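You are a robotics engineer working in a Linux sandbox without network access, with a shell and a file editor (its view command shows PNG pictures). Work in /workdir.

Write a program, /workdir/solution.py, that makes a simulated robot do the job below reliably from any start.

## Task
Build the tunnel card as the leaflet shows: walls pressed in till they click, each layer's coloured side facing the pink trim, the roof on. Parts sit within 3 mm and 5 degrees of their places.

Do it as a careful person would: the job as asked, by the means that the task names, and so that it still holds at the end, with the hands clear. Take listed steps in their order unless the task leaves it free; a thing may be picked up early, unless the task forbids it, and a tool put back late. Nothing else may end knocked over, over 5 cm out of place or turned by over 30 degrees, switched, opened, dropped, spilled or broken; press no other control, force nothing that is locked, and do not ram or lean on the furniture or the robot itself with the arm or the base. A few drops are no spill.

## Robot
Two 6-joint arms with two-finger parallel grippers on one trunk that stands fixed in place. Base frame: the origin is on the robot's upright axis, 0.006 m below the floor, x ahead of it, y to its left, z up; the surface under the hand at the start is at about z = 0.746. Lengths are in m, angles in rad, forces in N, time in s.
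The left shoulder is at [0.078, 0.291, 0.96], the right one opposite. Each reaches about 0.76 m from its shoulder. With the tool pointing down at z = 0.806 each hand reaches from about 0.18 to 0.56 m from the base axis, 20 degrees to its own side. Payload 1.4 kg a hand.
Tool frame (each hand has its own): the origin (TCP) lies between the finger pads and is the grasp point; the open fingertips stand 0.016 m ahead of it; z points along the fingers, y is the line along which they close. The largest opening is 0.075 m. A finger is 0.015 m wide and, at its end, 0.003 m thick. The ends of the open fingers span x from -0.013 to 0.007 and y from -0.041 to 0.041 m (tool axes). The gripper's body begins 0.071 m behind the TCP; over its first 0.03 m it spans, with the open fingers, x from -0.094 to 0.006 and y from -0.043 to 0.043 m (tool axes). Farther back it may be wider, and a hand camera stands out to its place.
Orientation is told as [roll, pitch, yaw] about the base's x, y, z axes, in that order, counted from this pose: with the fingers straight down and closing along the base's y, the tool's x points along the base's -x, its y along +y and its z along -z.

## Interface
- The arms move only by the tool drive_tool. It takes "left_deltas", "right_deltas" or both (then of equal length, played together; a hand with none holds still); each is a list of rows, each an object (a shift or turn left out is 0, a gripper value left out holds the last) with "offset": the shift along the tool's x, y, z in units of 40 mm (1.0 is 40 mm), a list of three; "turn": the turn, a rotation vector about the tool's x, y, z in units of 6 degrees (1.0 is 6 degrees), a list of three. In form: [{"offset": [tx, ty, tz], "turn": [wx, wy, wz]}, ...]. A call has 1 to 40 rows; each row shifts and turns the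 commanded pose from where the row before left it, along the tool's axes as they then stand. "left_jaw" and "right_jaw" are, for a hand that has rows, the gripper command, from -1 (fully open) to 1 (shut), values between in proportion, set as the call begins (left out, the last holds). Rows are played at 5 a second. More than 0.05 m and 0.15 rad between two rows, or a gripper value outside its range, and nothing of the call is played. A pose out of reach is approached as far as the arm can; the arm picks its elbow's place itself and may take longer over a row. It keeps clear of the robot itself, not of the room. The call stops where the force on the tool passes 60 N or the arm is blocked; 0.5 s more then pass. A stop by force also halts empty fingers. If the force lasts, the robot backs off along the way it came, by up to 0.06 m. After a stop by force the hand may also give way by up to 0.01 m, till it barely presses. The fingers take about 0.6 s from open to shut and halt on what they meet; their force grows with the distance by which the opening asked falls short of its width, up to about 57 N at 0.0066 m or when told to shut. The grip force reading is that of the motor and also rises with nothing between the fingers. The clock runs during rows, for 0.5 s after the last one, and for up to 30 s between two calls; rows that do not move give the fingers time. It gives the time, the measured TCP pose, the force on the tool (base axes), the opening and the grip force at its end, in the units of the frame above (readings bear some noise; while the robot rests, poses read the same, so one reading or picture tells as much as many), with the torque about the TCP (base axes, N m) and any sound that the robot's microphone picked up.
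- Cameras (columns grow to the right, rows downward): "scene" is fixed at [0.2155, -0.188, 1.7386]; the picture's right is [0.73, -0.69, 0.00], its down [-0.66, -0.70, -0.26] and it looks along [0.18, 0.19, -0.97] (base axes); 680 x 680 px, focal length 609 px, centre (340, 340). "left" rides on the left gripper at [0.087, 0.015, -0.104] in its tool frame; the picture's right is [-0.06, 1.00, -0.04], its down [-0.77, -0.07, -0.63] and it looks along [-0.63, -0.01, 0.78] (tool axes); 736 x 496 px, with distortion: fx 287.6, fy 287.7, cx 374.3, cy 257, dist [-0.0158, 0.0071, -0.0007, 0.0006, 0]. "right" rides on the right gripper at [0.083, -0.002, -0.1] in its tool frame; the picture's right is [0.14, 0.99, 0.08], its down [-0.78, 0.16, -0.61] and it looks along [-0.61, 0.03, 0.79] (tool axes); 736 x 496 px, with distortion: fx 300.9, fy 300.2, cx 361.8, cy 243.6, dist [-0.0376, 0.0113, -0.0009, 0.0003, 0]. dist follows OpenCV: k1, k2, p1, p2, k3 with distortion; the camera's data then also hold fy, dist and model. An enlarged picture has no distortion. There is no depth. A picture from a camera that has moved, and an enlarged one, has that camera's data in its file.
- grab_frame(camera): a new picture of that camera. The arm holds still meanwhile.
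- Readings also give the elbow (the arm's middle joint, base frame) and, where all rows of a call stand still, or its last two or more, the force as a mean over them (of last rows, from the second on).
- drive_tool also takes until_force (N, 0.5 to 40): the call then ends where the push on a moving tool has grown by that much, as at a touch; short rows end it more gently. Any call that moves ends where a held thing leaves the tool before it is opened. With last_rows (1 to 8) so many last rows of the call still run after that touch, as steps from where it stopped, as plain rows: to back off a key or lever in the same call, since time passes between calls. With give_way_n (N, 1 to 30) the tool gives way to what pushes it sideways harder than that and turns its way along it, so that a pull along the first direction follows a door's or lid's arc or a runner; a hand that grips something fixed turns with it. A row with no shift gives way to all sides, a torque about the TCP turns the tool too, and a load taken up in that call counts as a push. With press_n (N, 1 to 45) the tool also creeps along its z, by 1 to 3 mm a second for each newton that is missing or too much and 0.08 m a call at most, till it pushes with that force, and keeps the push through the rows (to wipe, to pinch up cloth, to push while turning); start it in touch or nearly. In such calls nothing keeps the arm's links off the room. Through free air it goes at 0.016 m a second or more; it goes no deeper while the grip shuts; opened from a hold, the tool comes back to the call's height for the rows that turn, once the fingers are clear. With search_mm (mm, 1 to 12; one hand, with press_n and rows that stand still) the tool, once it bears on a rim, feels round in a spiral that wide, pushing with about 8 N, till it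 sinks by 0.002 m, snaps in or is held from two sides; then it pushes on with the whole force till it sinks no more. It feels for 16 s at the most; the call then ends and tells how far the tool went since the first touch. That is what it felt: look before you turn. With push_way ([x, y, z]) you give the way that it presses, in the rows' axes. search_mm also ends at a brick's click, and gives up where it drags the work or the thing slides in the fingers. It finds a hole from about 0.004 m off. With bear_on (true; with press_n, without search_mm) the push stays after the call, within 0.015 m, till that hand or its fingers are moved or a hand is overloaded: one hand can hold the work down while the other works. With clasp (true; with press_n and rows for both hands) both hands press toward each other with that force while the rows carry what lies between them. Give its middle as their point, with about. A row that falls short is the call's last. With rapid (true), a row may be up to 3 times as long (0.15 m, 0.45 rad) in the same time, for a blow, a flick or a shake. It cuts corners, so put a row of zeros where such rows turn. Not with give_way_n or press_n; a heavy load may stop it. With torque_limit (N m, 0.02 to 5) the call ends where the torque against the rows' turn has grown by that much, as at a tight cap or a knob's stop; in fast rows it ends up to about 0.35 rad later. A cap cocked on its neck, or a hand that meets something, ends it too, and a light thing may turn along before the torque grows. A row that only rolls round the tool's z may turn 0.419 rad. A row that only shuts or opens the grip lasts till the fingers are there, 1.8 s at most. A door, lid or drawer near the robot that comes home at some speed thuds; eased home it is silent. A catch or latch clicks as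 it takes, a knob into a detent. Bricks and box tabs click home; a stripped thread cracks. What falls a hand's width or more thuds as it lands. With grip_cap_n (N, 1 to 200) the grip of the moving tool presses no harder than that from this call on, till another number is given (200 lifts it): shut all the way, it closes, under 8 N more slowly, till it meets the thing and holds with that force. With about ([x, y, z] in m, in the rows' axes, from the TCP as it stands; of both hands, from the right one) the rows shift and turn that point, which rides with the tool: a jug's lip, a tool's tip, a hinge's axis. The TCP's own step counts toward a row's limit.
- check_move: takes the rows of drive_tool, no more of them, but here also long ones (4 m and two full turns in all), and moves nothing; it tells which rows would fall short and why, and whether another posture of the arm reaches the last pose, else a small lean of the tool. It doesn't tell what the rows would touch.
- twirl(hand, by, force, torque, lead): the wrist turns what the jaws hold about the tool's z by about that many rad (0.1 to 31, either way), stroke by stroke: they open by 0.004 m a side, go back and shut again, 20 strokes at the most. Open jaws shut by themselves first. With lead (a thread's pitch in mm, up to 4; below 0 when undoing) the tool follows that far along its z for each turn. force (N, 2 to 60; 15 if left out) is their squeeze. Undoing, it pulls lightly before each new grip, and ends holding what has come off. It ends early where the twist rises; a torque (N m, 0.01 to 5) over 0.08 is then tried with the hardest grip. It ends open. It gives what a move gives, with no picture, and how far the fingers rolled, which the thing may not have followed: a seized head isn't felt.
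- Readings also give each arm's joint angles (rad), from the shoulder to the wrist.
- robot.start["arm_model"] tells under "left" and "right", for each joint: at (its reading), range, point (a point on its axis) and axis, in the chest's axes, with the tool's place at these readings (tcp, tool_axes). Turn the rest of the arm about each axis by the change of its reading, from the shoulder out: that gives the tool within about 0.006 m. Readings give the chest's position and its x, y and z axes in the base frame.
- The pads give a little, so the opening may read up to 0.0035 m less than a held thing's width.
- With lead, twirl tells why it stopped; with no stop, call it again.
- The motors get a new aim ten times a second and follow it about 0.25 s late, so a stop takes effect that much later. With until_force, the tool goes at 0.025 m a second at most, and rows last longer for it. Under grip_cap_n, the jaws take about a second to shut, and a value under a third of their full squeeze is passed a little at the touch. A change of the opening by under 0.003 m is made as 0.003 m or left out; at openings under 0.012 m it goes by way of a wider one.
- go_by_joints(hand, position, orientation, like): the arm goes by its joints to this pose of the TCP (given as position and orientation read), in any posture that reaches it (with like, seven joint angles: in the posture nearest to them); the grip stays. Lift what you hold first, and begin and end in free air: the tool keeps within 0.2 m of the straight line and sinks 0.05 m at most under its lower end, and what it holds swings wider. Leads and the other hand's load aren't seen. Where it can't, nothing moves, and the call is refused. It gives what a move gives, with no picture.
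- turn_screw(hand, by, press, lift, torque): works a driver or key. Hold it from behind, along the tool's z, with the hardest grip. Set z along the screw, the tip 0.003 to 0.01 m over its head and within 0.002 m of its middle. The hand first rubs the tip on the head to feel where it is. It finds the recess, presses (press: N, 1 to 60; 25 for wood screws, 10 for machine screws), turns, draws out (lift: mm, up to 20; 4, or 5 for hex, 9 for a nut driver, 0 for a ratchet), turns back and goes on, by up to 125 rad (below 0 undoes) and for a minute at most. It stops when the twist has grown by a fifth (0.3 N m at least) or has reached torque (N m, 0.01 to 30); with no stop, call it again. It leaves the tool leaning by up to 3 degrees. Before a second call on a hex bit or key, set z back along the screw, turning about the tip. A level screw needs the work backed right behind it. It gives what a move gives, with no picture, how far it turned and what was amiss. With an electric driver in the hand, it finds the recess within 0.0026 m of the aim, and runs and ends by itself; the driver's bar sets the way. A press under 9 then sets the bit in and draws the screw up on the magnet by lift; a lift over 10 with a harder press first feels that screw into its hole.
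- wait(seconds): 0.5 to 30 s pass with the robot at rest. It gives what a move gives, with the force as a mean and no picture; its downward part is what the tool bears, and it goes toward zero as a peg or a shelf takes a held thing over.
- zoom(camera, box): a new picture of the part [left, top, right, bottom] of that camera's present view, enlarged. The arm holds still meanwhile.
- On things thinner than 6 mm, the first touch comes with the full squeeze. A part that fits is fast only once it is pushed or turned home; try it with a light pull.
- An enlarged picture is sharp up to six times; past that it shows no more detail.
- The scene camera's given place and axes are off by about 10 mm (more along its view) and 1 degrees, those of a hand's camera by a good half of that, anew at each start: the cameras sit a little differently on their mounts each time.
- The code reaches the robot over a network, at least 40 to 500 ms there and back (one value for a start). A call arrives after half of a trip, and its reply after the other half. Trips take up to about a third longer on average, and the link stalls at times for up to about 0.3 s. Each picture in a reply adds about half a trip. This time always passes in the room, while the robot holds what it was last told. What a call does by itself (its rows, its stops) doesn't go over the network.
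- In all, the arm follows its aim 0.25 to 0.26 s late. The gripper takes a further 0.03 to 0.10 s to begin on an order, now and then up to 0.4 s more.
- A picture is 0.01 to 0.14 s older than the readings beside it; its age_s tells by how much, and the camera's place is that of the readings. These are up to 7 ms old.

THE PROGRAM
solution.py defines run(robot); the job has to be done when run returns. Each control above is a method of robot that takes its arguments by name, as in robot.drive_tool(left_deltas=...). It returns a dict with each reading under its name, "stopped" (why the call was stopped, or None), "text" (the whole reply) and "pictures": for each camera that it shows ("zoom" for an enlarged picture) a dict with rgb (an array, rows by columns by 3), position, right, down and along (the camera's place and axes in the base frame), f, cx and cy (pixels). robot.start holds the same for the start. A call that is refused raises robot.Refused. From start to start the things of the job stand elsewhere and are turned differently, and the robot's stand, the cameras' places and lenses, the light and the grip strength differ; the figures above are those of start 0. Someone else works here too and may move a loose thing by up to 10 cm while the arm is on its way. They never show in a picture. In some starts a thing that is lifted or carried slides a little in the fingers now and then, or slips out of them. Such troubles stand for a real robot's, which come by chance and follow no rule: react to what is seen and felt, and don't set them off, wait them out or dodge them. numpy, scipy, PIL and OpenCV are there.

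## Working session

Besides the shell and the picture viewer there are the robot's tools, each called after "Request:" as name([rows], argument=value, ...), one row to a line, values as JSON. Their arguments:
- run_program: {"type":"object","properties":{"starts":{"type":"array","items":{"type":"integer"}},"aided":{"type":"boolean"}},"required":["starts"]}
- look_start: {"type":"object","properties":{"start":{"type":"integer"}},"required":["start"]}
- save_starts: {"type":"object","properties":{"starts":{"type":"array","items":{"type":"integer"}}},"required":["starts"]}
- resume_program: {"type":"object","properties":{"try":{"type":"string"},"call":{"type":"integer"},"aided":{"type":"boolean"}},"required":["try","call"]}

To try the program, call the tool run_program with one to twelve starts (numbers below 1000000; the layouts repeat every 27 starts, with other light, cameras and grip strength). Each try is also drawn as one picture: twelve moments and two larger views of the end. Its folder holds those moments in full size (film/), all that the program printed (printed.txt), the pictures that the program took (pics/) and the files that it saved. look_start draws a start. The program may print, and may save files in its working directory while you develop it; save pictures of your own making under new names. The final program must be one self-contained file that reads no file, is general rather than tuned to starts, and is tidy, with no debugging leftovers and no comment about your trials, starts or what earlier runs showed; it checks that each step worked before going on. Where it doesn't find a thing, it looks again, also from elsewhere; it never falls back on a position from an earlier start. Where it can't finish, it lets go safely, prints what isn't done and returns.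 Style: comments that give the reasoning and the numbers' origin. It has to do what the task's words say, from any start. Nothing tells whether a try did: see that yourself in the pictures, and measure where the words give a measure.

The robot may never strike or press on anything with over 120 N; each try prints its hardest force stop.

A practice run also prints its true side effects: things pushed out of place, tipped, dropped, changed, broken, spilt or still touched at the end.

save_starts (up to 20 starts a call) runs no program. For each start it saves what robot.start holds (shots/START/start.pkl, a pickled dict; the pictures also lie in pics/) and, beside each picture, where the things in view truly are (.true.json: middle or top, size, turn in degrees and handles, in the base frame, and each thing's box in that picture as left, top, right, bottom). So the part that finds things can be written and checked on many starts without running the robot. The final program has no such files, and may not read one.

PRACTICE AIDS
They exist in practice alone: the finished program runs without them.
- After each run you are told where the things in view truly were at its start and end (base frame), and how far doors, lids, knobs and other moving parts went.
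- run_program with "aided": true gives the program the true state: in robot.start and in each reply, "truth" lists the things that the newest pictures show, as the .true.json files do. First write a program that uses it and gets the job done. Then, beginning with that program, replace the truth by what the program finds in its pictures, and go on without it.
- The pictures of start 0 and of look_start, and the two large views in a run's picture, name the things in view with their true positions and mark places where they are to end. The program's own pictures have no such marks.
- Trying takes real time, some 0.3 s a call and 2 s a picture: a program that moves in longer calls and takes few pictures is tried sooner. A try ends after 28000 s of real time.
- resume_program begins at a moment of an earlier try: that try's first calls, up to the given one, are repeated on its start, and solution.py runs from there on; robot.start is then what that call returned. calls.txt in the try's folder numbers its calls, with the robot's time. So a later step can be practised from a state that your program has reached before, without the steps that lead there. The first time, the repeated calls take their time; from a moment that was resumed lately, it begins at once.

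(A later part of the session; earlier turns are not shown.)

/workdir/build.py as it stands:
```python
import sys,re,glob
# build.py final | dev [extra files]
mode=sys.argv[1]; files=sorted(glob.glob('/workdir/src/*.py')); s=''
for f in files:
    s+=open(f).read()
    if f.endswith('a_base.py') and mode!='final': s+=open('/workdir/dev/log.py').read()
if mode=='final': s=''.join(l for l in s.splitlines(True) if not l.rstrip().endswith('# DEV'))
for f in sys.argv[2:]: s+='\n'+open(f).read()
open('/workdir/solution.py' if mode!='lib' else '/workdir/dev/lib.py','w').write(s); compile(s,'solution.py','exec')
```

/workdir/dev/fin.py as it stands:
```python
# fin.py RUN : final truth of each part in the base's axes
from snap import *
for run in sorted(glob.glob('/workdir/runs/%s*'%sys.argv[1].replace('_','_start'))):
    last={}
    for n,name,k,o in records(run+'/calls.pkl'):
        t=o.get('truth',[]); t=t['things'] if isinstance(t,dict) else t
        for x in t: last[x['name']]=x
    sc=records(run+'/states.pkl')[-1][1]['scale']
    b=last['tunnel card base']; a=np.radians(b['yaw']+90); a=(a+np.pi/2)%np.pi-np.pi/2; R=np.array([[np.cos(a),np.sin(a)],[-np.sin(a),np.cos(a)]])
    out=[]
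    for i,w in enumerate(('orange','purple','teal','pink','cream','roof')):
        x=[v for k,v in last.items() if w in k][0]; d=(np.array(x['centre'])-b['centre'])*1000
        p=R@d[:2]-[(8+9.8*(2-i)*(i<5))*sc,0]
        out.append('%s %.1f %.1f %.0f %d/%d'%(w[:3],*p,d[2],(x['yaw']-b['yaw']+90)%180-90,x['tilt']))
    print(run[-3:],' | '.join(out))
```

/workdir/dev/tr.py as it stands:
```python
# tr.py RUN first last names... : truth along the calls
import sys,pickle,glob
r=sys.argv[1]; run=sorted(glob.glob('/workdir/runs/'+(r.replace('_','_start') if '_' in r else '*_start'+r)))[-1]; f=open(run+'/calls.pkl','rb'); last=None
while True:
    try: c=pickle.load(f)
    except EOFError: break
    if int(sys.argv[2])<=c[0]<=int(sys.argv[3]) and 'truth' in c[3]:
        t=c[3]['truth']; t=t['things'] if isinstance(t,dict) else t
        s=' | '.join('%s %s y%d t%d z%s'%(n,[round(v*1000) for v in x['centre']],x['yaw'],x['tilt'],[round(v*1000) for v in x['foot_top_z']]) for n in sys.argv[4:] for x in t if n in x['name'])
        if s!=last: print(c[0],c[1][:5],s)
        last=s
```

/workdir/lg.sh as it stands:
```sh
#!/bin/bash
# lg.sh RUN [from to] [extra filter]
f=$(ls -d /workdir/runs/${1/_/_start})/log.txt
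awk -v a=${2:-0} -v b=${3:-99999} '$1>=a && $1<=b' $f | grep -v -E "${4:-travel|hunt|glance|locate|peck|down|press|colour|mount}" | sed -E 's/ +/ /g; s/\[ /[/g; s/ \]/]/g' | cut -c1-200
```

Request:
run_program(starts=[160,169,170,171,172,174,176,178,180,189,127,128], aided=true)

```text
start 160: the program ran to its end; ended at 756 s after 577 calls; force stops 0; side effects: none; picture: runs/092_start160/film.png
truly, at the start (base frame, m): orange sky layer middle [0.349, -0.226, 0.8], turned -90.0 degrees; purple hill layer middle [0.517, 0.152, 0.792], turned -90.0 degrees; teal tree layer middle [0.343, 0.153, 0.795], turned -90.0 degrees; pink tulip layer middle [0.432, -0.226, 0.798], turned -90.0 degrees; cream window layer middle [0.426, 0.152, 0.8], turned -90.0 degrees; tunnel card roof middle [0.521, -0.265, 0.769], turned 121.0 degrees; white grooved wall middle [0.457, 0.251, 0.807], turned 89.0 degrees; white grooved wall middle [0.387, -0.351, 0.807], turned 90.0 degrees; tunnel card base middle [0.429, -0.037, 0.761], turned -90.0 degrees; blue project board middle [0.427, -0.037, 0.76], turned -90.0 degrees
truly, at the end (base frame, m): orange sky layer middle [0.456, -0.044, 0.812], turned -94.0 degrees; purple hill layer middle [0.446, -0.043, 0.804], turned -94.0 degrees; teal tree layer middle [0.437, -0.042, 0.807], turned -94.0 degrees; pink tulip layer middle [0.427, -0.042, 0.81], turned -94.0 degrees; cream window layer middle [0.418, -0.041, 0.812], turned -94.0 degrees; tunnel card roof middle [0.437, -0.043, 0.864], turned -94.0 degrees; white grooved wall middle [0.442, 0.02, 0.811], turned 86.0 degrees; white grooved wall middle [0.432, -0.105, 0.811], turned 85.0 degrees; tunnel card base middle [0.429, -0.042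, 0.761], turned -94.0 degrees; blue project board middle [0.427, -0.037, 0.76], turned -90.0 degrees
The tunnel card is built.

start 169: the program ran to its end; ended at 777 s after 532 calls; force stops 0; side effects: none; picture: runs/092_start169/film.png
truly, at the start (base frame, m): orange sky layer middle [0.37, -0.33, 0.791], turned -93.0 degrees; purple hill layer middle [0.549, 0.024, 0.784], turned -93.0 degrees; teal tree layer middle [0.383, 0.031, 0.786], turned -93.0 degrees; pink tulip layer middle [0.452, -0.334, 0.79], turned -93.0 degrees; cream window layer middle [0.463, 0.027, 0.792], turned -93.0 degrees; tunnel card roof middle [0.536, -0.366, 0.762], turned -93.0 degrees; white grooved wall middle [0.502, 0.145, 0.798], turned 88.0 degrees; white grooved wall middle [0.392, -0.427, 0.798], turned 88.0 degrees; tunnel card base middle [0.457, -0.153, 0.754], turned -93.0 degrees; blue project board middle [0.456, -0.153, 0.753], turned -93.0 degrees; beech feed block middle [0.437, 0.585, 0.768], turned -133.0 degrees; black hand wheel middle [0.565, 0.603, 0.785], turned -92.0 degrees; black bearing clamp middle [0.435, 0.71, 0.749], turned -89.0 degrees; silver bearing block middle [0.437, 0.76, 0.761], turned -92.0 degrees; tunnel card leaflet middle [0.733, -0.152, 0.873], turned -95.0 degrees; parts rest middle [0.57, 0.698, 0.753], turned -93.0 degrees
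truly, at the end (base frame, m): orange sky layer middle [0.484, -0.156, 0.802], turned -92.0 degrees; purple hill layer middle [0.475, -0.156, 0.795], turned -92.0 degrees; teal tree layer middle [0.466, -0.155, 0.798], turned -92.0 degrees; pink tulip layer middle [0.456, -0.155, 0.801], turned -92.0 degrees; cream window layer middle [0.447, -0.155, 0.803], turned -92.0 degrees; tunnel card roof middle [0.466, -0.156, 0.852], turned -93.0 degrees; white grooved wall middle [0.468, -0.095, 0.802], turned 87.0 degrees; white grooved wall middle [0.463, -0.215, 0.802], turned 88.0 degrees; tunnel card base middle [0.458, -0.155, 0.754], turned -92.0 degrees; blue project board middle [0.456, -0.153, 0.753], turned -93.0 degrees; beech feed block middle [0.437, 0.585, 0.768], turned -133.0 degrees
The tunnel card is built.

start 170: the program ran to its end; ended at 804 s after 488 calls; force stops 0; side effects: none; picture: runs/092_start170/film.png
truly, at the start (base frame, m): orange sky layer middle [0.406, -0.31, 0.797], turned -92.0 degrees; purple hill layer middle [0.592, 0.062, 0.79], turned -92.0 degrees; teal tree layer middle [0.417, 0.07, 0.792], turned -92.0 degrees; pink tulip layer middle [0.49, -0.314, 0.796], turned -92.0 degrees; cream window layer middle [0.502, 0.066, 0.798], turned -93.0 degrees; tunnel card roof middle [0.589, -0.345, 0.766], turned -129.0 degrees; white grooved wall middle [0.527, 0.19, 0.805], turned 88.0 degrees; white grooved wall middle [0.44, -0.437, 0.805], turned 88.0 degrees; tunnel card base middle [0.496, -0.124, 0.758], turned -92.0 degrees; blue project board middle [0.494, -0.124, 0.757], turned -92.0 degrees
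truly, at the end (base frame, m): orange sky layer middle [0.505, -0.127, 0.809], turned -89.0 degrees; purple hill layer middle [0.495, -0.127, 0.802], turned -89.0 degrees; teal tree layer middle [0.485, -0.127, 0.804], turned -89.0 degrees; pink tulip layer middle [0.475, -0.127, 0.808], turned -89.0 degrees; cream window layer middle [0.466, -0.128, 0.81], turned -89.0 degrees; tunnel card roof middle [0.486, -0.128, 0.861], turned -89.0 degrees; white grooved wall middle [0.484, -0.064, 0.809], turned 91.0 degrees; white grooved wall middle [0.486, -0.19, 0.809], turned 91.0 degrees; tunnel card base middle [0.477, -0.127, 0.758], turned -89.0 degrees; blue project board middle [0.474, -0.125, 0.757], turned -89.0 degrees; beech feed block middle [0.493, 0.598, 0.771], turned -116.0 degrees
The tunnel card is built.

start 171: the program ran to its end; ended at 674 s after 517 calls; force stops 0; side effects: none; picture: runs/092_start171/film.png
truly, at the start (base frame, m): orange sky layer middle [0.439, -0.174, 0.798], turned -85.0 degrees; purple hill layer middle [0.571, 0.207, 0.791], turned -85.0 degrees; teal tree layer middle [0.402, 0.192, 0.793], turned -85.0 degrees; pink tulip layer middle [0.522, -0.166, 0.797], turned -85.0 degrees; cream window layer middle [0.482, 0.199, 0.799], turned -85.0 degrees; tunnel card roof middle [0.607, -0.199, 0.768], turned -119.0 degrees; white grooved wall middle [0.477, 0.295, 0.805], turned 93.0 degrees; white grooved wall middle [0.49, -0.29, 0.805], turned 95.0 degrees; tunnel card base middle [0.503, 0.017, 0.76], turned -85.0 degrees; blue project board middle [0.501, 0.016, 0.759], turned -85.0 degrees
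truly, at the end (base frame, m): orange sky layer middle [0.514, 0.014, 0.809], turned -87.0 degrees; purple hill layer middle [0.505, 0.014, 0.802], turned -88.0 degrees; teal tree layer middle [0.495, 0.013, 0.805], turned -87.0 degrees; pink tulip layer middle [0.486, 0.012, 0.808], turned -88.0 degrees; cream window layer middle [0.476, 0.012, 0.81], turned -87.0 degrees; tunnel card roof middle [0.495, 0.012, 0.86], turned -87.0 degrees; white grooved wall middle [0.492, 0.074, 0.809], turned 93.0 degrees; white grooved wall middle [0.497, -0.048, 0.809], turned 92.0 degrees; tunnel card base middle [0.487, 0.012, 0.76], turned -88.0 degrees; blue project board middle [0.484, 0.015, 0.759], turned -87.0 degrees
The tunnel card is built.

start 172: the program ran to its end; ended at 924 s after 639 calls; force stops 0; side effects: none; picture: runs/092_start172/film.png
truly, at the start (base frame, m): orange sky layer middle [0.403, -0.275, 0.792], turned -90.0 degrees; purple hill layer middle [0.56, 0.076, 0.785], turned -90.0 degrees; teal tree layer middle [0.399, 0.076, 0.788], turned -90.0 degrees; pink tulip layer middle [0.482, -0.275, 0.791], turned -90.0 degrees; cream window layer middle [0.476, 0.076, 0.793], turned -90.0 degrees; tunnel card roof middle [0.566, -0.302, 0.764], turned 90.0 degrees; white grooved wall middle [0.496, 0.166, 0.799], turned 98.0 degrees; white grooved wall middle [0.441, -0.39, 0.799], turned 90.0 degrees; tunnel card base middle [0.479, -0.099, 0.756], turned -90.0 degrees; blue project board middle [0.478, -0.099, 0.755], turned -90.0 degrees
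truly, at the end (base frame, m): orange sky layer middle [0.505, -0.109, 0.803], turned -89.0 degrees; purple hill layer middle [0.495, -0.11, 0.796], turned -89.0 degrees; teal tree layer middle [0.486, -0.109, 0.799], turned -89.0 degrees; pink tulip layer middle [0.477, -0.11, 0.802], turned -89.0 degrees; cream window layer middle [0.468, -0.11, 0.804], turned -89.0 degrees; tunnel card roof middle [0.487, -0.109, 0.852], turned -89.0 degrees; white grooved wall middle [0.485, -0.051, 0.803], turned 91.0 degrees; white grooved wall middle [0.487, -0.168, 0.803], turned 91.0 degrees; tunnel card base middle [0.479, -0.11, 0.756], turned -89.0 degrees; blue project board middle [0.478, -0.099, 0.755], turned -90.0 degrees
The tunnel card is built.

start 174: the program ran to its end; ended at 690 s after 504 calls; force stops 0; side effects: none; picture: runs/092_start174/film.png
truly, at the start (base frame, m): orange sky layer middle [0.361, -0.2, 0.791], turned -96.0 degrees; purple hill layer middle [0.561, 0.148, 0.784], turned -96.0 degrees; teal tree layer middle [0.393, 0.165, 0.786], turned -96.0 degrees; pink tulip layer middle [0.444, -0.208, 0.79], turned -96.0 degrees; cream window layer middle [0.473, 0.157, 0.792], turned -95.0 degrees; tunnel card roof middle [0.537, -0.25, 0.761], turned 73.0 degrees; white grooved wall middle [0.506, 0.274, 0.798], turned 84.0 degrees; white grooved wall middle [0.373, -0.322, 0.798], turned 83.0 degrees; tunnel card base middle [0.459, -0.026, 0.754], turned -96.0 degrees; blue project board middle [0.457, -0.025, 0.753], turned -96.0 degrees
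truly, at the end (base frame, m): orange sky layer middle [0.485, -0.03, 0.802], turned -95.0 degrees; purple hill layer middle [0.475, -0.029, 0.795], turned -95.0 degrees; teal tree layer middle [0.466, -0.028, 0.798], turned -95.0 degrees; pink tulip layer middle [0.457, -0.027, 0.801], turned -95.0 degrees; cream window layer middle [0.447, -0.027, 0.803], turned -95.0 degrees; tunnel card roof middle [0.465, -0.029, 0.853], turned 85.0 degrees; white grooved wall middle [0.471, 0.032, 0.802], turned 85.0 degrees; white grooved wall middle [0.46, -0.089, 0.802], turned 85.0 degrees; tunnel card base middle [0.458, -0.028, 0.754], turned -95.0 degrees; blue project board middle [0.457, -0.026, 0.753], turned -96.0 degrees
The tunnel card is built.

start 176: the program ran to its end; ended at 696 s after 499 calls; force stops 0; side effects: none; picture: runs/092_start176/film.png
truly, at the start (base frame, m): orange sky layer middle [0.449, -0.263, 0.786], turned -90.0 degrees; purple hill layer middle [0.607, 0.101, 0.779], turned -90.0 degrees; teal tree layer middle [0.44, 0.1, 0.781], turned -90.0 degrees; pink tulip layer middle [0.529, -0.263, 0.785], turned -90.0 degrees; cream window layer middle [0.522, 0.1, 0.787], turned -90.0 degrees; tunnel card roof middle [0.605, -0.302, 0.757], turned -65.0 degrees; white grooved wall middle [0.539, 0.22, 0.793], turned 90.0 degrees; white grooved wall middle [0.496, -0.355, 0.793], turned 93.0 degrees; beech feed block middle [0.443, 0.731, 0.763], turned -93.0 degrees; black bearing clamp middle [0.455, 0.779, 0.744], turned -86.0 degrees
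truly, at the end (base frame, m): orange sky layer middle [0.532, -0.078, 0.798], turned -86.0 degrees; purple hill layer middle [0.522, -0.079, 0.791], turned -86.0 degrees; teal tree layer middle [0.513, -0.079, 0.793], turned -86.0 degrees; pink tulip layer middle [0.503, -0.08, 0.796], turned -86.0 degrees; cream window layer middle [0.493, -0.081, 0.798], turned -86.0 degrees; tunnel card roof middle [0.512, -0.08, 0.848], turned 94.0 degrees; white grooved wall middle [0.509, -0.019, 0.797], turned 93.0 degrees; white grooved wall middle [0.517, -0.139, 0.797], turned 94.0 degrees; tunnel card base middle [0.505, -0.08, 0.749], turned -86.0 degrees; blue project board middle [0.504, -0.082, 0.748], turned -87.0 degrees
The tunnel card is built.

start 178: the program ran to its end; ended at 479 s after 269 calls; force stops 0; side effects: none; picture: runs/092_start178/film.png
truly, at the start (base frame, m): orange sky layer middle [0.435, -0.304, 0.802], turned -95.0 degrees; purple hill layer middle [0.631, 0.058, 0.794], turned -95.0 degrees; teal tree layer middle [0.459, 0.072, 0.797], turned -95.0 degrees; pink tulip layer middle [0.517, -0.31, 0.8], turned -95.0 degrees; cream window layer middle [0.541, 0.065, 0.802], turned -95.0 degrees; tunnel card roof middle [0.602, -0.372, 0.771], turned 105.0 degrees; white grooved wall middle [0.572, 0.186, 0.809], turned 85.0 degrees; white grooved wall middle [0.463, -0.43, 0.809], turned 85.0 degrees; tunnel card base middle [0.529, -0.123, 0.763], turned -95.0 degrees; blue project board middle [0.527, -0.123, 0.762], turned -95.0 degrees
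truly, at the end (base frame, m): orange sky layer middle [0.537, -0.122, 0.813], turned -91.0 degrees; purple hill layer middle [0.456, -0.031, 0.773], turned -120.0 degrees; teal tree layer middle [0.425, 0.071, 0.797], turned -91.0 degrees; pink tulip layer middle [0.507, -0.309, 0.8], turned -91.0 degrees; cream window layer middle [0.509, 0.067, 0.802], turned -91.0 degrees; tunnel card roof middle [0.595, -0.365, 0.771], turned 108.0 degrees; white grooved wall middle [0.518, -0.059, 0.813], turned 89.0 degrees; white grooved wall middle [0.516, -0.184, 0.813], turned 89.0 degrees; tunnel card base middle [0.509, -0.122, 0.763], turned -91.0 degrees; blue project board middle [0.506, -0.12, 0.762], turned -91.0 degrees
Setback: the purple layer is not to be seen in the fingers.
Setback: the purple layer is not to be seen in the fingers.
Setback: the purple layer is not to be seen in the fingers.
Setback: the purple layer is not to be seen in the fingers.
Setback: the purple layer is not to be seen in the fingers.
Not built in: purple layer, teal layer, pink layer, cream layer, roof

start 180: the program ran to its end; ended at 691 s after 522 calls; force stops 0; side effects: none; picture: runs/092_start180/film.png
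truly, at the start (base frame, m): orange sky layer middle [0.459, -0.114, 0.798], turned -85.0 degrees; purple hill layer middle [0.588, 0.261, 0.791], turned -85.0 degrees; teal tree layer middle [0.423, 0.246, 0.794], turned -85.0 degrees; pink tulip layer middle [0.541, -0.106, 0.797], turned -85.0 degrees; cream window layer middle [0.502, 0.253, 0.799], turned -85.0 degrees; tunnel card roof middle [0.625, -0.15, 0.769], turned 97.0 degrees; white grooved wall middle [0.511, 0.373, 0.806], turned 95.0 degrees; white grooved wall middle [0.524, -0.204, 0.806], turned 82.0 degrees; tunnel card base middle [0.521, 0.073, 0.761], turned -85.0 degrees; blue project board middle [0.519, 0.073, 0.76], turned -85.0 degrees
truly, at the end (base frame, m): orange sky layer middle [0.529, 0.064, 0.81], turned -83.0 degrees; purple hill layer middle [0.519, 0.063, 0.803], turned -82.0 degrees; teal tree layer middle [0.51, 0.061, 0.805], turned -83.0 degrees; pink tulip layer middle [0.501, 0.061, 0.808], turned -83.0 degrees; cream window layer middle [0.492, 0.059, 0.81], turned -83.0 degrees; tunnel card roof middle [0.511, 0.061, 0.859], turned 98.0 degrees; white grooved wall middle [0.503, 0.121, 0.809], turned 97.0 degrees; white grooved wall middle [0.518, 0.002, 0.809], turned 98.0 degrees; blue project board middle [0.501, 0.068, 0.76], turned -82.0 degrees; tunnel card base middle [0.503, 0.06, 0.761], turned -82.0 degrees
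The tunnel card is built.

start 189: the program ran to its end; ended at 666 s after 517 calls; force stops 0; side effects: none; picture: runs/092_start189/film.png
truly, at the start (base frame, m): orange sky layer middle [0.38, -0.215, 0.797], turned -94.0 degrees; purple hill layer middle [0.57, 0.143, 0.79], turned -94.0 degrees; teal tree layer middle [0.4, 0.155, 0.793], turned -94.0 degrees; pink tulip layer middle [0.461, -0.22, 0.796], turned -94.0 degrees; cream window layer middle [0.483, 0.149, 0.798], turned -94.0 degrees; tunnel card roof middle [0.549, -0.272, 0.767], turned 83.0 degrees; white grooved wall middle [0.511, 0.269, 0.805], turned 86.0 degrees; white grooved wall middle [0.409, -0.339, 0.805], turned 86.0 degrees; tunnel card base middle [0.472, -0.036, 0.76], turned -94.0 degrees; blue project board middle [0.47, -0.035, 0.759], turned -94.0 degrees
truly, at the end (base frame, m): orange sky layer middle [0.5, -0.04, 0.809], turned -92.0 degrees; purple hill layer middle [0.491, -0.039, 0.802], turned -92.0 degrees; teal tree layer middle [0.482, -0.039, 0.804], turned -92.0 degrees; pink tulip layer middle [0.472, -0.039, 0.808], turned -92.0 degrees; cream window layer middle [0.463, -0.039, 0.81], turned -92.0 degrees; tunnel card roof middle [0.482, -0.039, 0.86], turned 88.0 degrees; white grooved wall middle [0.484, 0.022, 0.809], turned 87.0 degrees; white grooved wall middle [0.479, -0.1, 0.809], turned 88.0 degrees; tunnel card base middle [0.474, -0.039, 0.76], turned -92.0 degrees; blue project board middle [0.47, -0.035, 0.759], turned -94.0 degrees
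The tunnel card is built.

start 127: the program ran to its end; ended at 725 s after 487 calls; force stops 0; side effects: none; picture: runs/092_start127/film.png
truly, at the start (base frame, m): orange sky layer middle [0.376, -0.235, 0.788], turned -85.0 degrees; purple hill layer middle [0.51, 0.158, 0.78], turned -85.0 degrees; teal tree layer middle [0.337, 0.143, 0.783], turned -85.0 degrees; pink tulip layer middle [0.46, -0.227, 0.786], turned -85.0 degrees; cream window layer middle [0.42, 0.15, 0.789], turned -85.0 degrees; tunnel card roof middle [0.552, -0.249, 0.757], turned -62.0 degrees; white grooved wall middle [0.43, 0.276, 0.795], turned 95.0 degrees; white grooved wall middle [0.426, -0.355, 0.795], turned 95.0 degrees; tunnel card base middle [0.44, -0.039, 0.749], turned -85.0 degrees; blue project board middle [0.438, -0.039, 0.748], turned -85.0 degrees
truly, at the end (base frame, m): orange sky layer middle [0.469, -0.039, 0.8], turned -85.0 degrees; purple hill layer middle [0.459, -0.039, 0.792], turned -85.0 degrees; teal tree layer middle [0.451, -0.039, 0.795], turned -86.0 degrees; pink tulip layer middle [0.44, -0.04, 0.798], turned -85.0 degrees; cream window layer middle [0.43, -0.041, 0.8], turned -85.0 degrees; tunnel card roof middle [0.45, -0.039, 0.852], turned 95.0 degrees; white grooved wall middle [0.445, 0.023, 0.799], turned 95.0 degrees; white grooved wall middle [0.455, -0.102, 0.799], turned 95.0 degrees; tunnel card base middle [0.442, -0.04, 0.749], turned -85.0 degrees; blue project board middle [0.438, -0.039, 0.748], turned -85.0 degrees
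The tunnel card is built.

start 128: the program ran to its end; ended at 847 s after 560 calls; force stops 0; side effects: none; picture: runs/092_start128/film.png
truly, at the start (base frame, m): orange sky layer middle [0.419, -0.248, 0.799], turned -87.0 degrees; purple hill layer middle [0.565, 0.135, 0.792], turned -87.0 degrees; teal tree layer middle [0.393, 0.125, 0.794], turned -87.0 degrees; pink tulip layer middle [0.503, -0.243, 0.798], turned -87.0 degrees; cream window layer middle [0.478, 0.13, 0.8], turned -87.0 degrees; tunnel card roof middle [0.593, -0.267, 0.769], turned -87.0 degrees; white grooved wall middle [0.489, 0.254, 0.807], turned 93.0 degrees; white grooved wall middle [0.466, -0.369, 0.807], turned 93.0 degrees; tunnel card base middle [0.489, -0.057, 0.761], turned -87.0 degrees; blue project board middle [0.487, -0.057, 0.76], turned -87.0 degrees
truly, at the end (base frame, m): orange sky layer middle [0.496, -0.056, 0.811], turned -87.0 degrees; purple hill layer middle [0.486, -0.057, 0.804], turned -87.0 degrees; teal tree layer middle [0.477, -0.057, 0.806], turned -87.0 degrees; pink tulip layer middle [0.466, -0.058, 0.81], turned -87.0 degrees; cream window layer middle [0.457, -0.058, 0.812], turned -87.0 degrees; tunnel card roof middle [0.475, -0.058, 0.862], turned -87.0 degrees; white grooved wall middle [0.473, 0.005, 0.811], turned 93.0 degrees; white grooved wall middle [0.48, -0.119, 0.811], turned 93.0 degrees; tunnel card base middle [0.468, -0.058, 0.761], turned -87.0 degrees; blue project board middle [0.47, -0.055, 0.76], turned -89.0 degrees
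The tunnel card is built.
```

```bash
cd /workdir; (cd dev; OMP_NUM_THREADS=1 python3 fin.py 092 | cut -c1-150; python3 sum.py 092 | cut -c1-200); ./lg.sh 092_178 150 230 "travel|peck|colour|mount|glance|scan|SLID" | cut -c1-170 | head -40; cd dev;  OMP_NUM_THREADS=1 python3 snap.py 092_178 | tr '\n' ';' | rev | cut -c1-600 | rev
```

```text
127 ora -0.6 -1.4 51 0/0 | pur -0.7 -0.5 43 0/0 | tea 1.1 0.2 46 -1/0 | pin -0.2 0.2 49 0/0 | cre -0.5 0.0 51 0/0 | roo 0.1 0.3 103 0/0
128 ora 0.8 0.5 50 0/0 | pur 0.5 0.1 43 0/0 | tea 1.1 0.5 45 0/0 | pin -0.2 0.1 49 0/0 | cre 0.5 0.6 51 0/0 | roo -0.9 -0.4 101 0/0
160 ora -0.5 -0.1 51 0/0 | pur -0.8 0.2 43 0/0 | tea -0.0 0.6 46 0/0 | pin -0.2 -0.1 49 0/0 | cre 0.5 0.2 51 0/0 | roo 0.1 -0.4 103 0/0
169 ora -0.3 -0.1 48 0/0 | pur 0.1 -0.4 41 0/0 | tea 0.4 0.3 44 0/0 | pin -0.3 -0.1 47 0/0 | cre 0.1 -0.4 49 0/0 | roo 0.4 -0.7 98 -1/0
170 ora 0.4 -0.5 51 0/0 | pur 0.2 -0.3 44 0/0 | tea 0.0 -0.1 46 0/0 | pin -0.2 0.0 50 0/0 | cre 0.6 -0.8 52 0/0 | roo 1.0 -1.2 103 0/0
171 ora 0.3 1.1 49 1/0 | pur 0.8 1.4 42 0/0 | tea 0.3 0.7 45 1/0 | pin 0.7 0.0 48 0/0 | cre 0.2 0.4 50 1/0 | roo 0.2 -0.3 100 1/0
172 ora 0.4 0.5 47 0/0 | pur -0.5 -0.3 40 0/0 | tea -0.4 0.9 43 0/0 | pin -0.3 0.0 46 0/0 | cre -0.3 0.2 48 0/0 | roo 0.6 0.9 96 0/0
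174 ora 0.5 0.4 48 0/0 | pur -0.1 0.5 41 0/0 | tea 0.3 0.7 44 0/0 | pin 0.6 0.9 47 0/0 | cre 0.1 0.0 49 0/0 | roo -0.6 -0.4 99 0/0
176 ora 0.7 0.1 49 0/0 | pur 0.0 -0.2 42 0/0 | tea 0.4 0.4 44 0/0 | pin -0.3 0.1 47 0/0 | cre -0.9 -0.2 49 0/0 | roo -0.7 -0.5 99 0/0
178 ora 0.6 0.5 50 0/0 | pur -72.2 90.1 10 -29/86 | tea -95.3 191.5 34 0/4 | pin 3.0 -187.0 37 0/0 | cre 8.2 189.0 39 0/4 | roo 82.3 -241.5 8 19/0
180 ora -0.0 0.3 49 -1/0 | pur -0.7 0.7 42 0/0 | tea -0.6 0.0 44 -1/0 | pin -0.1 1.3 47 -1/0 | cre 0.0 0.5 49 -1/0 | roo 0.4 -0.1 98 0/0
189 ora -0.9 -0.1 49 0/0 | pur -0.4 0.6 42 0/0 | tea 0.2 0.3 44 0/0 | pin -0.2 -0.1 48 0/0 | cre 0.3 -0.4 50 0/0 | roo 0.2 0.3 100 0/0
127 lef:0 P6/1/1 w73(0.74 2 -0 -7 -0 -2 0) rig:0 P6/1/1 ora:0 s3 pur:0 s11 w251(0.88 -3 0 0 0 0 -0) tea:0 c89 tea:0 s3 p318(0.88 1.2 0.2 0.3 -0.2 -0.7 -0.1) pin:0 s3 cre:0 s11 roo:0 P6/0/0
128 lef:0 P24/1/1 w77(0.77 2 -0 -5 -0 -1 -0) rig:0 P36/4/1 ora:0 s3 pur:1 s7 tea:0 c90 tea:0 s7 w367(0.47 4 -6 -9 -1 -0 -0) pin:1 s13 cre:0 s5 roo:0 P6/1/0
160 lef:1 P27/1/1 rig:0 P30/3/1 ora:0 c75 s3 pur:2 c89 pur:1 s7 tea:0 s7 pin:1 s9 cre:0 s9 roo:0 P6/1/0
169 lef:0 P15/1/1 rig:1 P18/1/1 ora:2 s3 pur:2 s19 tea:0 s3 pin:0 s3 cre:0 s9 roo:0 P6/1/0
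170 lef:0 P15/2/1 rig:0 P21/2/1 ora:0 s19 pur:0 s7 tea:0 s7 pin:0 s11 cre:0 s11 roo:0 P6/0/0
171 lef:0 P21/1/1 rig:0 P15/1/1 ora:0 s3 pur:0 c89 w217(0.91 -4 -0 0 -0 0 -0) pur:0 s3 tea:0 s7 pin:0 c67 s29 cre:0 s11 roo:0 P6/0/0
172 lef:0 P36/3/1 rig:0 P27/2/1 ora:1 s3 pur:0 c81 w229(0.80 -3 -0 0 0 -0 0) c89 w258(0.54 8 2 1 -2 -0 -4) pur:1 c88 w297(0.76 2 -3 2 0 0 -0) pur:2 c88 pur:1 s19 tea:0 s11 pin:1 s3 cre:0 s15 wide604(0
174 lef:0 P36/4/1 rig:1 P36/3/1 w150(0.50 -3 -1 0 -1 -0 -1) ora:1 s3 pur:1 s9 tea:0 s9 pin:0 s11 cre:0 s9 roo:0 P6/1/0
176 lef:0 P9/1/1 rig:0 P12/1/1 ora:0 s29 pur:0 c57 w237(0.86 4 -0 0 -0 -0 0) s33 w282(0.67 6 0 0 -0 -0 -6) tea:1 s15 w357(0.41 3 -0 -8 0 0 0) pin:1 s17 cre:0 s9 roo:0 P6/1/0
178 lef:0 P3/2/1 rig:0 P6/1/1 ora:1 s29 wide216(0.0) w216(0.54 11 66 78 1 0 -9) w219(0.55 1 65 45 -1 0 -0) !219<purple layer is not to be seen> wide227(0.0) wide227(0.583) wide227(0.182) w227(0.47 -2 
180 lef:0 P6/1/1 rig:0 P9/1/1 ora:0 s3 pur:1 s5 tea:0 s5 pin:0 c64 w386(0.87 -3 0 0 -0 -0 0) s11 cre:0 s5 roo:0 P6/1/0
189 lef:0 P12/2/1 rig:0 P12/1/1 ora:3 s3 pur:0 c91 pur:0 s9 w297(0.92 -0 3 1 0 -0 0) tea:0 s5 pin:0 s5 cre:0 s11 roo:0 P6/2/0
160 244s locate tunnel [0.89] [0.71 -1.55 0. -0.02 -0.02 0.53] [0.12 -0.85 0. -0.02 -0.02 -0.32]
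162 244s locate orange layer [0.92] [30.47 -1.63 12.12 0.08 0.12 0.55] [0.11 0.01 0.11 0.1 0.14 0.02]
162 244s locate orange layer [0.67 0.91] [30.44 -1.57 12.13 0.07 0.14 0.56] [0.08 0.07 -7.88 0.09 0.15 0.02]
162 244s locate orange layer [0.61 0.91] [30.42 -1.53 12.15 0.06 0.15 0.56] [0.05 0.12 -15.87 0.08 0.17 0.03]
162 244s locate orange layer [0.43 0.43 0.42] [30.36 -1.2 34.56 0.62 0.2 0.33] [-0. 0.45 -1.45 0.64 0.21 -0.2]
162 244s locate orange layer [0.35 0.5 0.5] [30.34 -1.88 48.02 2.04 0.06 0.46] [-0.03 -0.24 4. 2.05 0.06 -0.07]
162 244s locate orange layer [0.4 0.52 0.52] [30.18 -1.83 48.55 2.04 -0.07 0.58] [-0.19 -0.18 -3.46 2.05 -0.06 0.05]
162 244s locate orange layer [0.45 0.49 0.54] [30.52 -2.1 55.33 1.76 -0.48 0.63] [0.15 -0.46 -4.69 1.77 -0.47 0.1]
162 244s locate orange layer [0.39 0.51 0.53] [29.97 -1.44 66.37 0.72 0.22 0.19] [-0.4 0.21 -1.65 0.74 0.24 -0.34]
162 244s locate orange layer [0.46 0.45 0.43] [30.39 -1.41 75.85 0.42 0.25 0.34] [0.02 0.24 -0.16 0.43 0.26 -0.19]
162 244s locate orange layer [0.37 0.3 0.44] [29.9 -2.25 77.23 2.18 -0.13 0.74] [-0.48 -0.6 -6.78 2.19 -0.12 0.21]
162 244s locate orange layer [0.35 0.45 0.58] [31.09 -1.85 100.88 0.55 0.43 0.78] [0.73 -0.21 8.87 0.57 0.45 0.25]
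162 244s locate orange layer [0.55 0.57 0.57] [30.58 -1.6 102.2 -0.06 -0.15 0.43] [0.21 0.05 2.19 -0.05 -0.13 -0.11]
162 244s locate orange layer [0.56 0.51 0.55] [30.15 -1.76 106.6 -0.11 0.37 0.35] [-0.21 -0.11 -1.41 -0.09 0.39 -0.18]
162 244s PLACED orange layer 0.926 [0.06 0.33 0.44 0.04 0.13 -0.05] base [0.86 -1.61 0.63] bow 0.088
170 267s closed 33.0 [-0.21 0.12 0.51 0.18 -0. 0.07]
171 268s draw [1.4 -1.64 -1.43 -0.11 -1.91 -0.23] [9.9, -2.9, -0.5] [0.13, 0.29, -0.12]
172 269s draw [9.02 -0.96 -5.96 -0.44 -1.95 -0.89] [8.9, -2.2, -0.3] [0.19, 0.21, -0.09]
173 271s draw [15.59 -0.69 -10.28 -0.76 -1.7 -1.46] [4.7, -0.4, -0.6] [0.1, -0.31, -0.18]
174 272s draw [25.13 -1.72 -15.77 -1.3 -0.42 -2.07] [8.3, -2.0, 0.0] [-0.1, -0.16, -0.22]
175 273s draw [33.06 -0.97 -20.4 -1.68 -0.3 -2.85] [7.7, -1.4, 0.2] [0.19, -0.27, -0.16]
202 322s plan purple layer 11.105 left (0 -17 87|t74 to-90)
205 327s locate purple layer [0.24 0.87] [90.27 188.66 -0.21 -0.04 -3.19 -0.01] [0.32 -1.34 -0.12 -0.04 -3.19 -0.06]
205 327s locate purple layer [0.9] [90.32 188.54 -0.2 -0.03 -3.25 -0.03] [0.36 -1.46 -0.12 -0.03 -1.26 -0.08]
205 327s locate purple layer [0.21 0.84] [90.22 188.8 -0.22 -0.04 -3.11 0.01] [0.27 -1.2 -0.12 -0.04 -5.12 -0.04]
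205 327s locate purple layer [0.91] [90.36 188.44 -0.19 -0.02 -3.31 -0.06] [0.4 -1.56 -0.13 -0.02 0.68 -0.1]
205 327s locate purple layer [0.08 0.28 0.29] [89.76 190.09 -0.09 0. -0.39 0.16] [-0.2 0.09 -0.02 -0. -4.39 0.12]
211 337s closed 2.6 [0.53 -0.5 0.78 -0.21 0.12 -0.11]
216 346s wide left 0.0 [0. 0. 0. 0. 0. 0.] 0.992
216 346s locate tunnel [0.55 0.53 0.53] [0.7 -1.58 0.11 0.01 -0.05 0.66] [-0.16 0.03 0.11 0.01 -0.05 0.04]
216 346s locate purple layer [0.37 0.39 0.39 0.39 0.38 0.39] [-15.78 -0.07 133.75 -0.34 0.64 1.46] [-0.04 3.33 -2.96 -0.44 -0.09 0.]
216 346s locate purple layer [0.39 0.39 0.37 0.53 0.4 0.39] [-14.24 -31.66 145.21 1.05 0.73 1.23] [0.55 -28.27 8.56 0.95 -0.02 -0.21]
216 346s locate purple layer [0.4 0.54 0.51 0.43 0.33 0.41 0.4 0.38 0.48 0.54 0.41] [-15.98 -35.71 67. -4.86 0.76 1.52] [-0.28 -32.42 -69.66 -4.96 0.09 0.03]
216 346s watch purple layer 0.538 [-24.53 -30.24 35.71 0.63 0.77 -8.03] slid [10.65 66.33 77.78 0.93 0.04 -8.65] base [0.77 -1.52 0.62] bend 1.456
217 346s locate tunnel [0.95] [0.71 -1.43 -0.03 0.02 -0.03 0.63] [-0.05 0.09 -0.03 0.02 -0.03 0.01]
219 346s by parts [0. 0. 0.02 0.02 0.03 0.03 0.07 0.09]
219 346s locate tunnel [0.92] [0.63 -1.49 -0.04 0.01 -0.02 0.6] [-0.09 -0.06 -0.04 0.01 -0.02 -0.03]
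219 346s locate purple layer [0. 0.18 0.08 -0.01 0.21 0.07] [-15.34 -29.64 137.96 -0.21 0.75 1.38] [-0.24 1.94 -6.93 -0.9 0.01 0.07]
219 346s locate purple layer [0. -0.01 0.44 -0.01 0.33 -0.01] [-14.78 -40.09 120.19 -0.94 0.73 1.23] [0.31 -8.73 -24.57 -1.63 -0. -0.08]
219 346s locate purple layer [0. 0.42 0.42 0.41 0.43 0.44 0.35 0.56 0.32 0.45 0.44] [-15.15 -33.66 110.95 -1.18 0.72 1.22] [0.21 -2.41 -33.89 -1.87 -0.01 -0.1]bash: rev: command not found
bash: rev: command not found
```

```bash
cd /workdir; cp -r src src_092; ls; wc -l src/*.py; cd dev; python3 snap.py 092_178 | tail -40; python3 tr.py 092_178 205 222 purple
```

```text
build.py
cal.pkl
cal2.pkl
dev
final_084.py
lg.sh
m.png
m2.png
m3.png
m4.png
mont.py
old
pics
runs
shots
sl.sh
solution.py
src
src_013
src_018
src_030
src_039
src_047
src_055
src_062
src_065
src_070
src_074
src_081
src_092
start0
tab.py
tab.txt
   78 src/a_base.py
   45 src/b_shapes.py
  128 src/c_kit.py
  343 src/d_vision.py
  231 src/e_arm.py
  241 src/f_cell.py
  184 src/g_find.py
  113 src/h_plan.py
  490 src/i_job.py
 1853 total
[(0, 'there layer', 26), (1, 'there layer', 26), (2, 'there layer', 26), (3, 'there layer', 26), (4, 'there layer', 26), (5, 'survey', 26), (6, 'there left wall', 29), (7, 'watch left wall', 38), (8, 'watch left wall', 42), (9, 'watch left wall', 49), (10, 'placed left wall', 57), (11, 'there right wall', 60), (12, 'watch right wall', 68), (13, 'watch right wall', 72), (14, 'watch right wall', 82), (15, 'placed right wall', 91), (16, 'there orange layer', 94), (17, 'watch orange layer', 102), (18, 'watch orange layer', 106), (19, 'watch orange layer', 122), (20, 'watch orange layer', 133), (21, 'placed orange layer', 162), (22, 'there purple layer', 205), (23, 'watch purple layer', 216), (24, 'watch purple layer',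 219), (25, 'watch purple layer', 227), (26, 'watch purple layer', 230), (27, 'watch purple layer', 238), (28, 'watch purple layer', 241), (29, 'watch purple layer', 249), (30, 'watch purple layer', 252), (31, 'watch purple layer', 260), (32, 'watch purple layer', 263)]
205 grab_ purple [598, 65, 794] y-91 t4 z[739, 850]
211 drive purple [599, 65, 794] y-91 t2 z[739, 850]
212 drive purple [598, 64, 819] y-91 t2 z[763, 875]
213 drive purple [526, -123, 930] y-91 t0 z[874, 986]
214 drive purple [527, -123, 930] y-91 t0 z[874, 986]
220 drive purple [528, -59, 975] y-91 t0 z[920, 1030]
221 drive purple [528, -59, 980] y-91 t1 z[924, 1036]
222 drive purple [527, -59, 986] y-91 t1 z[930, 1041]
```

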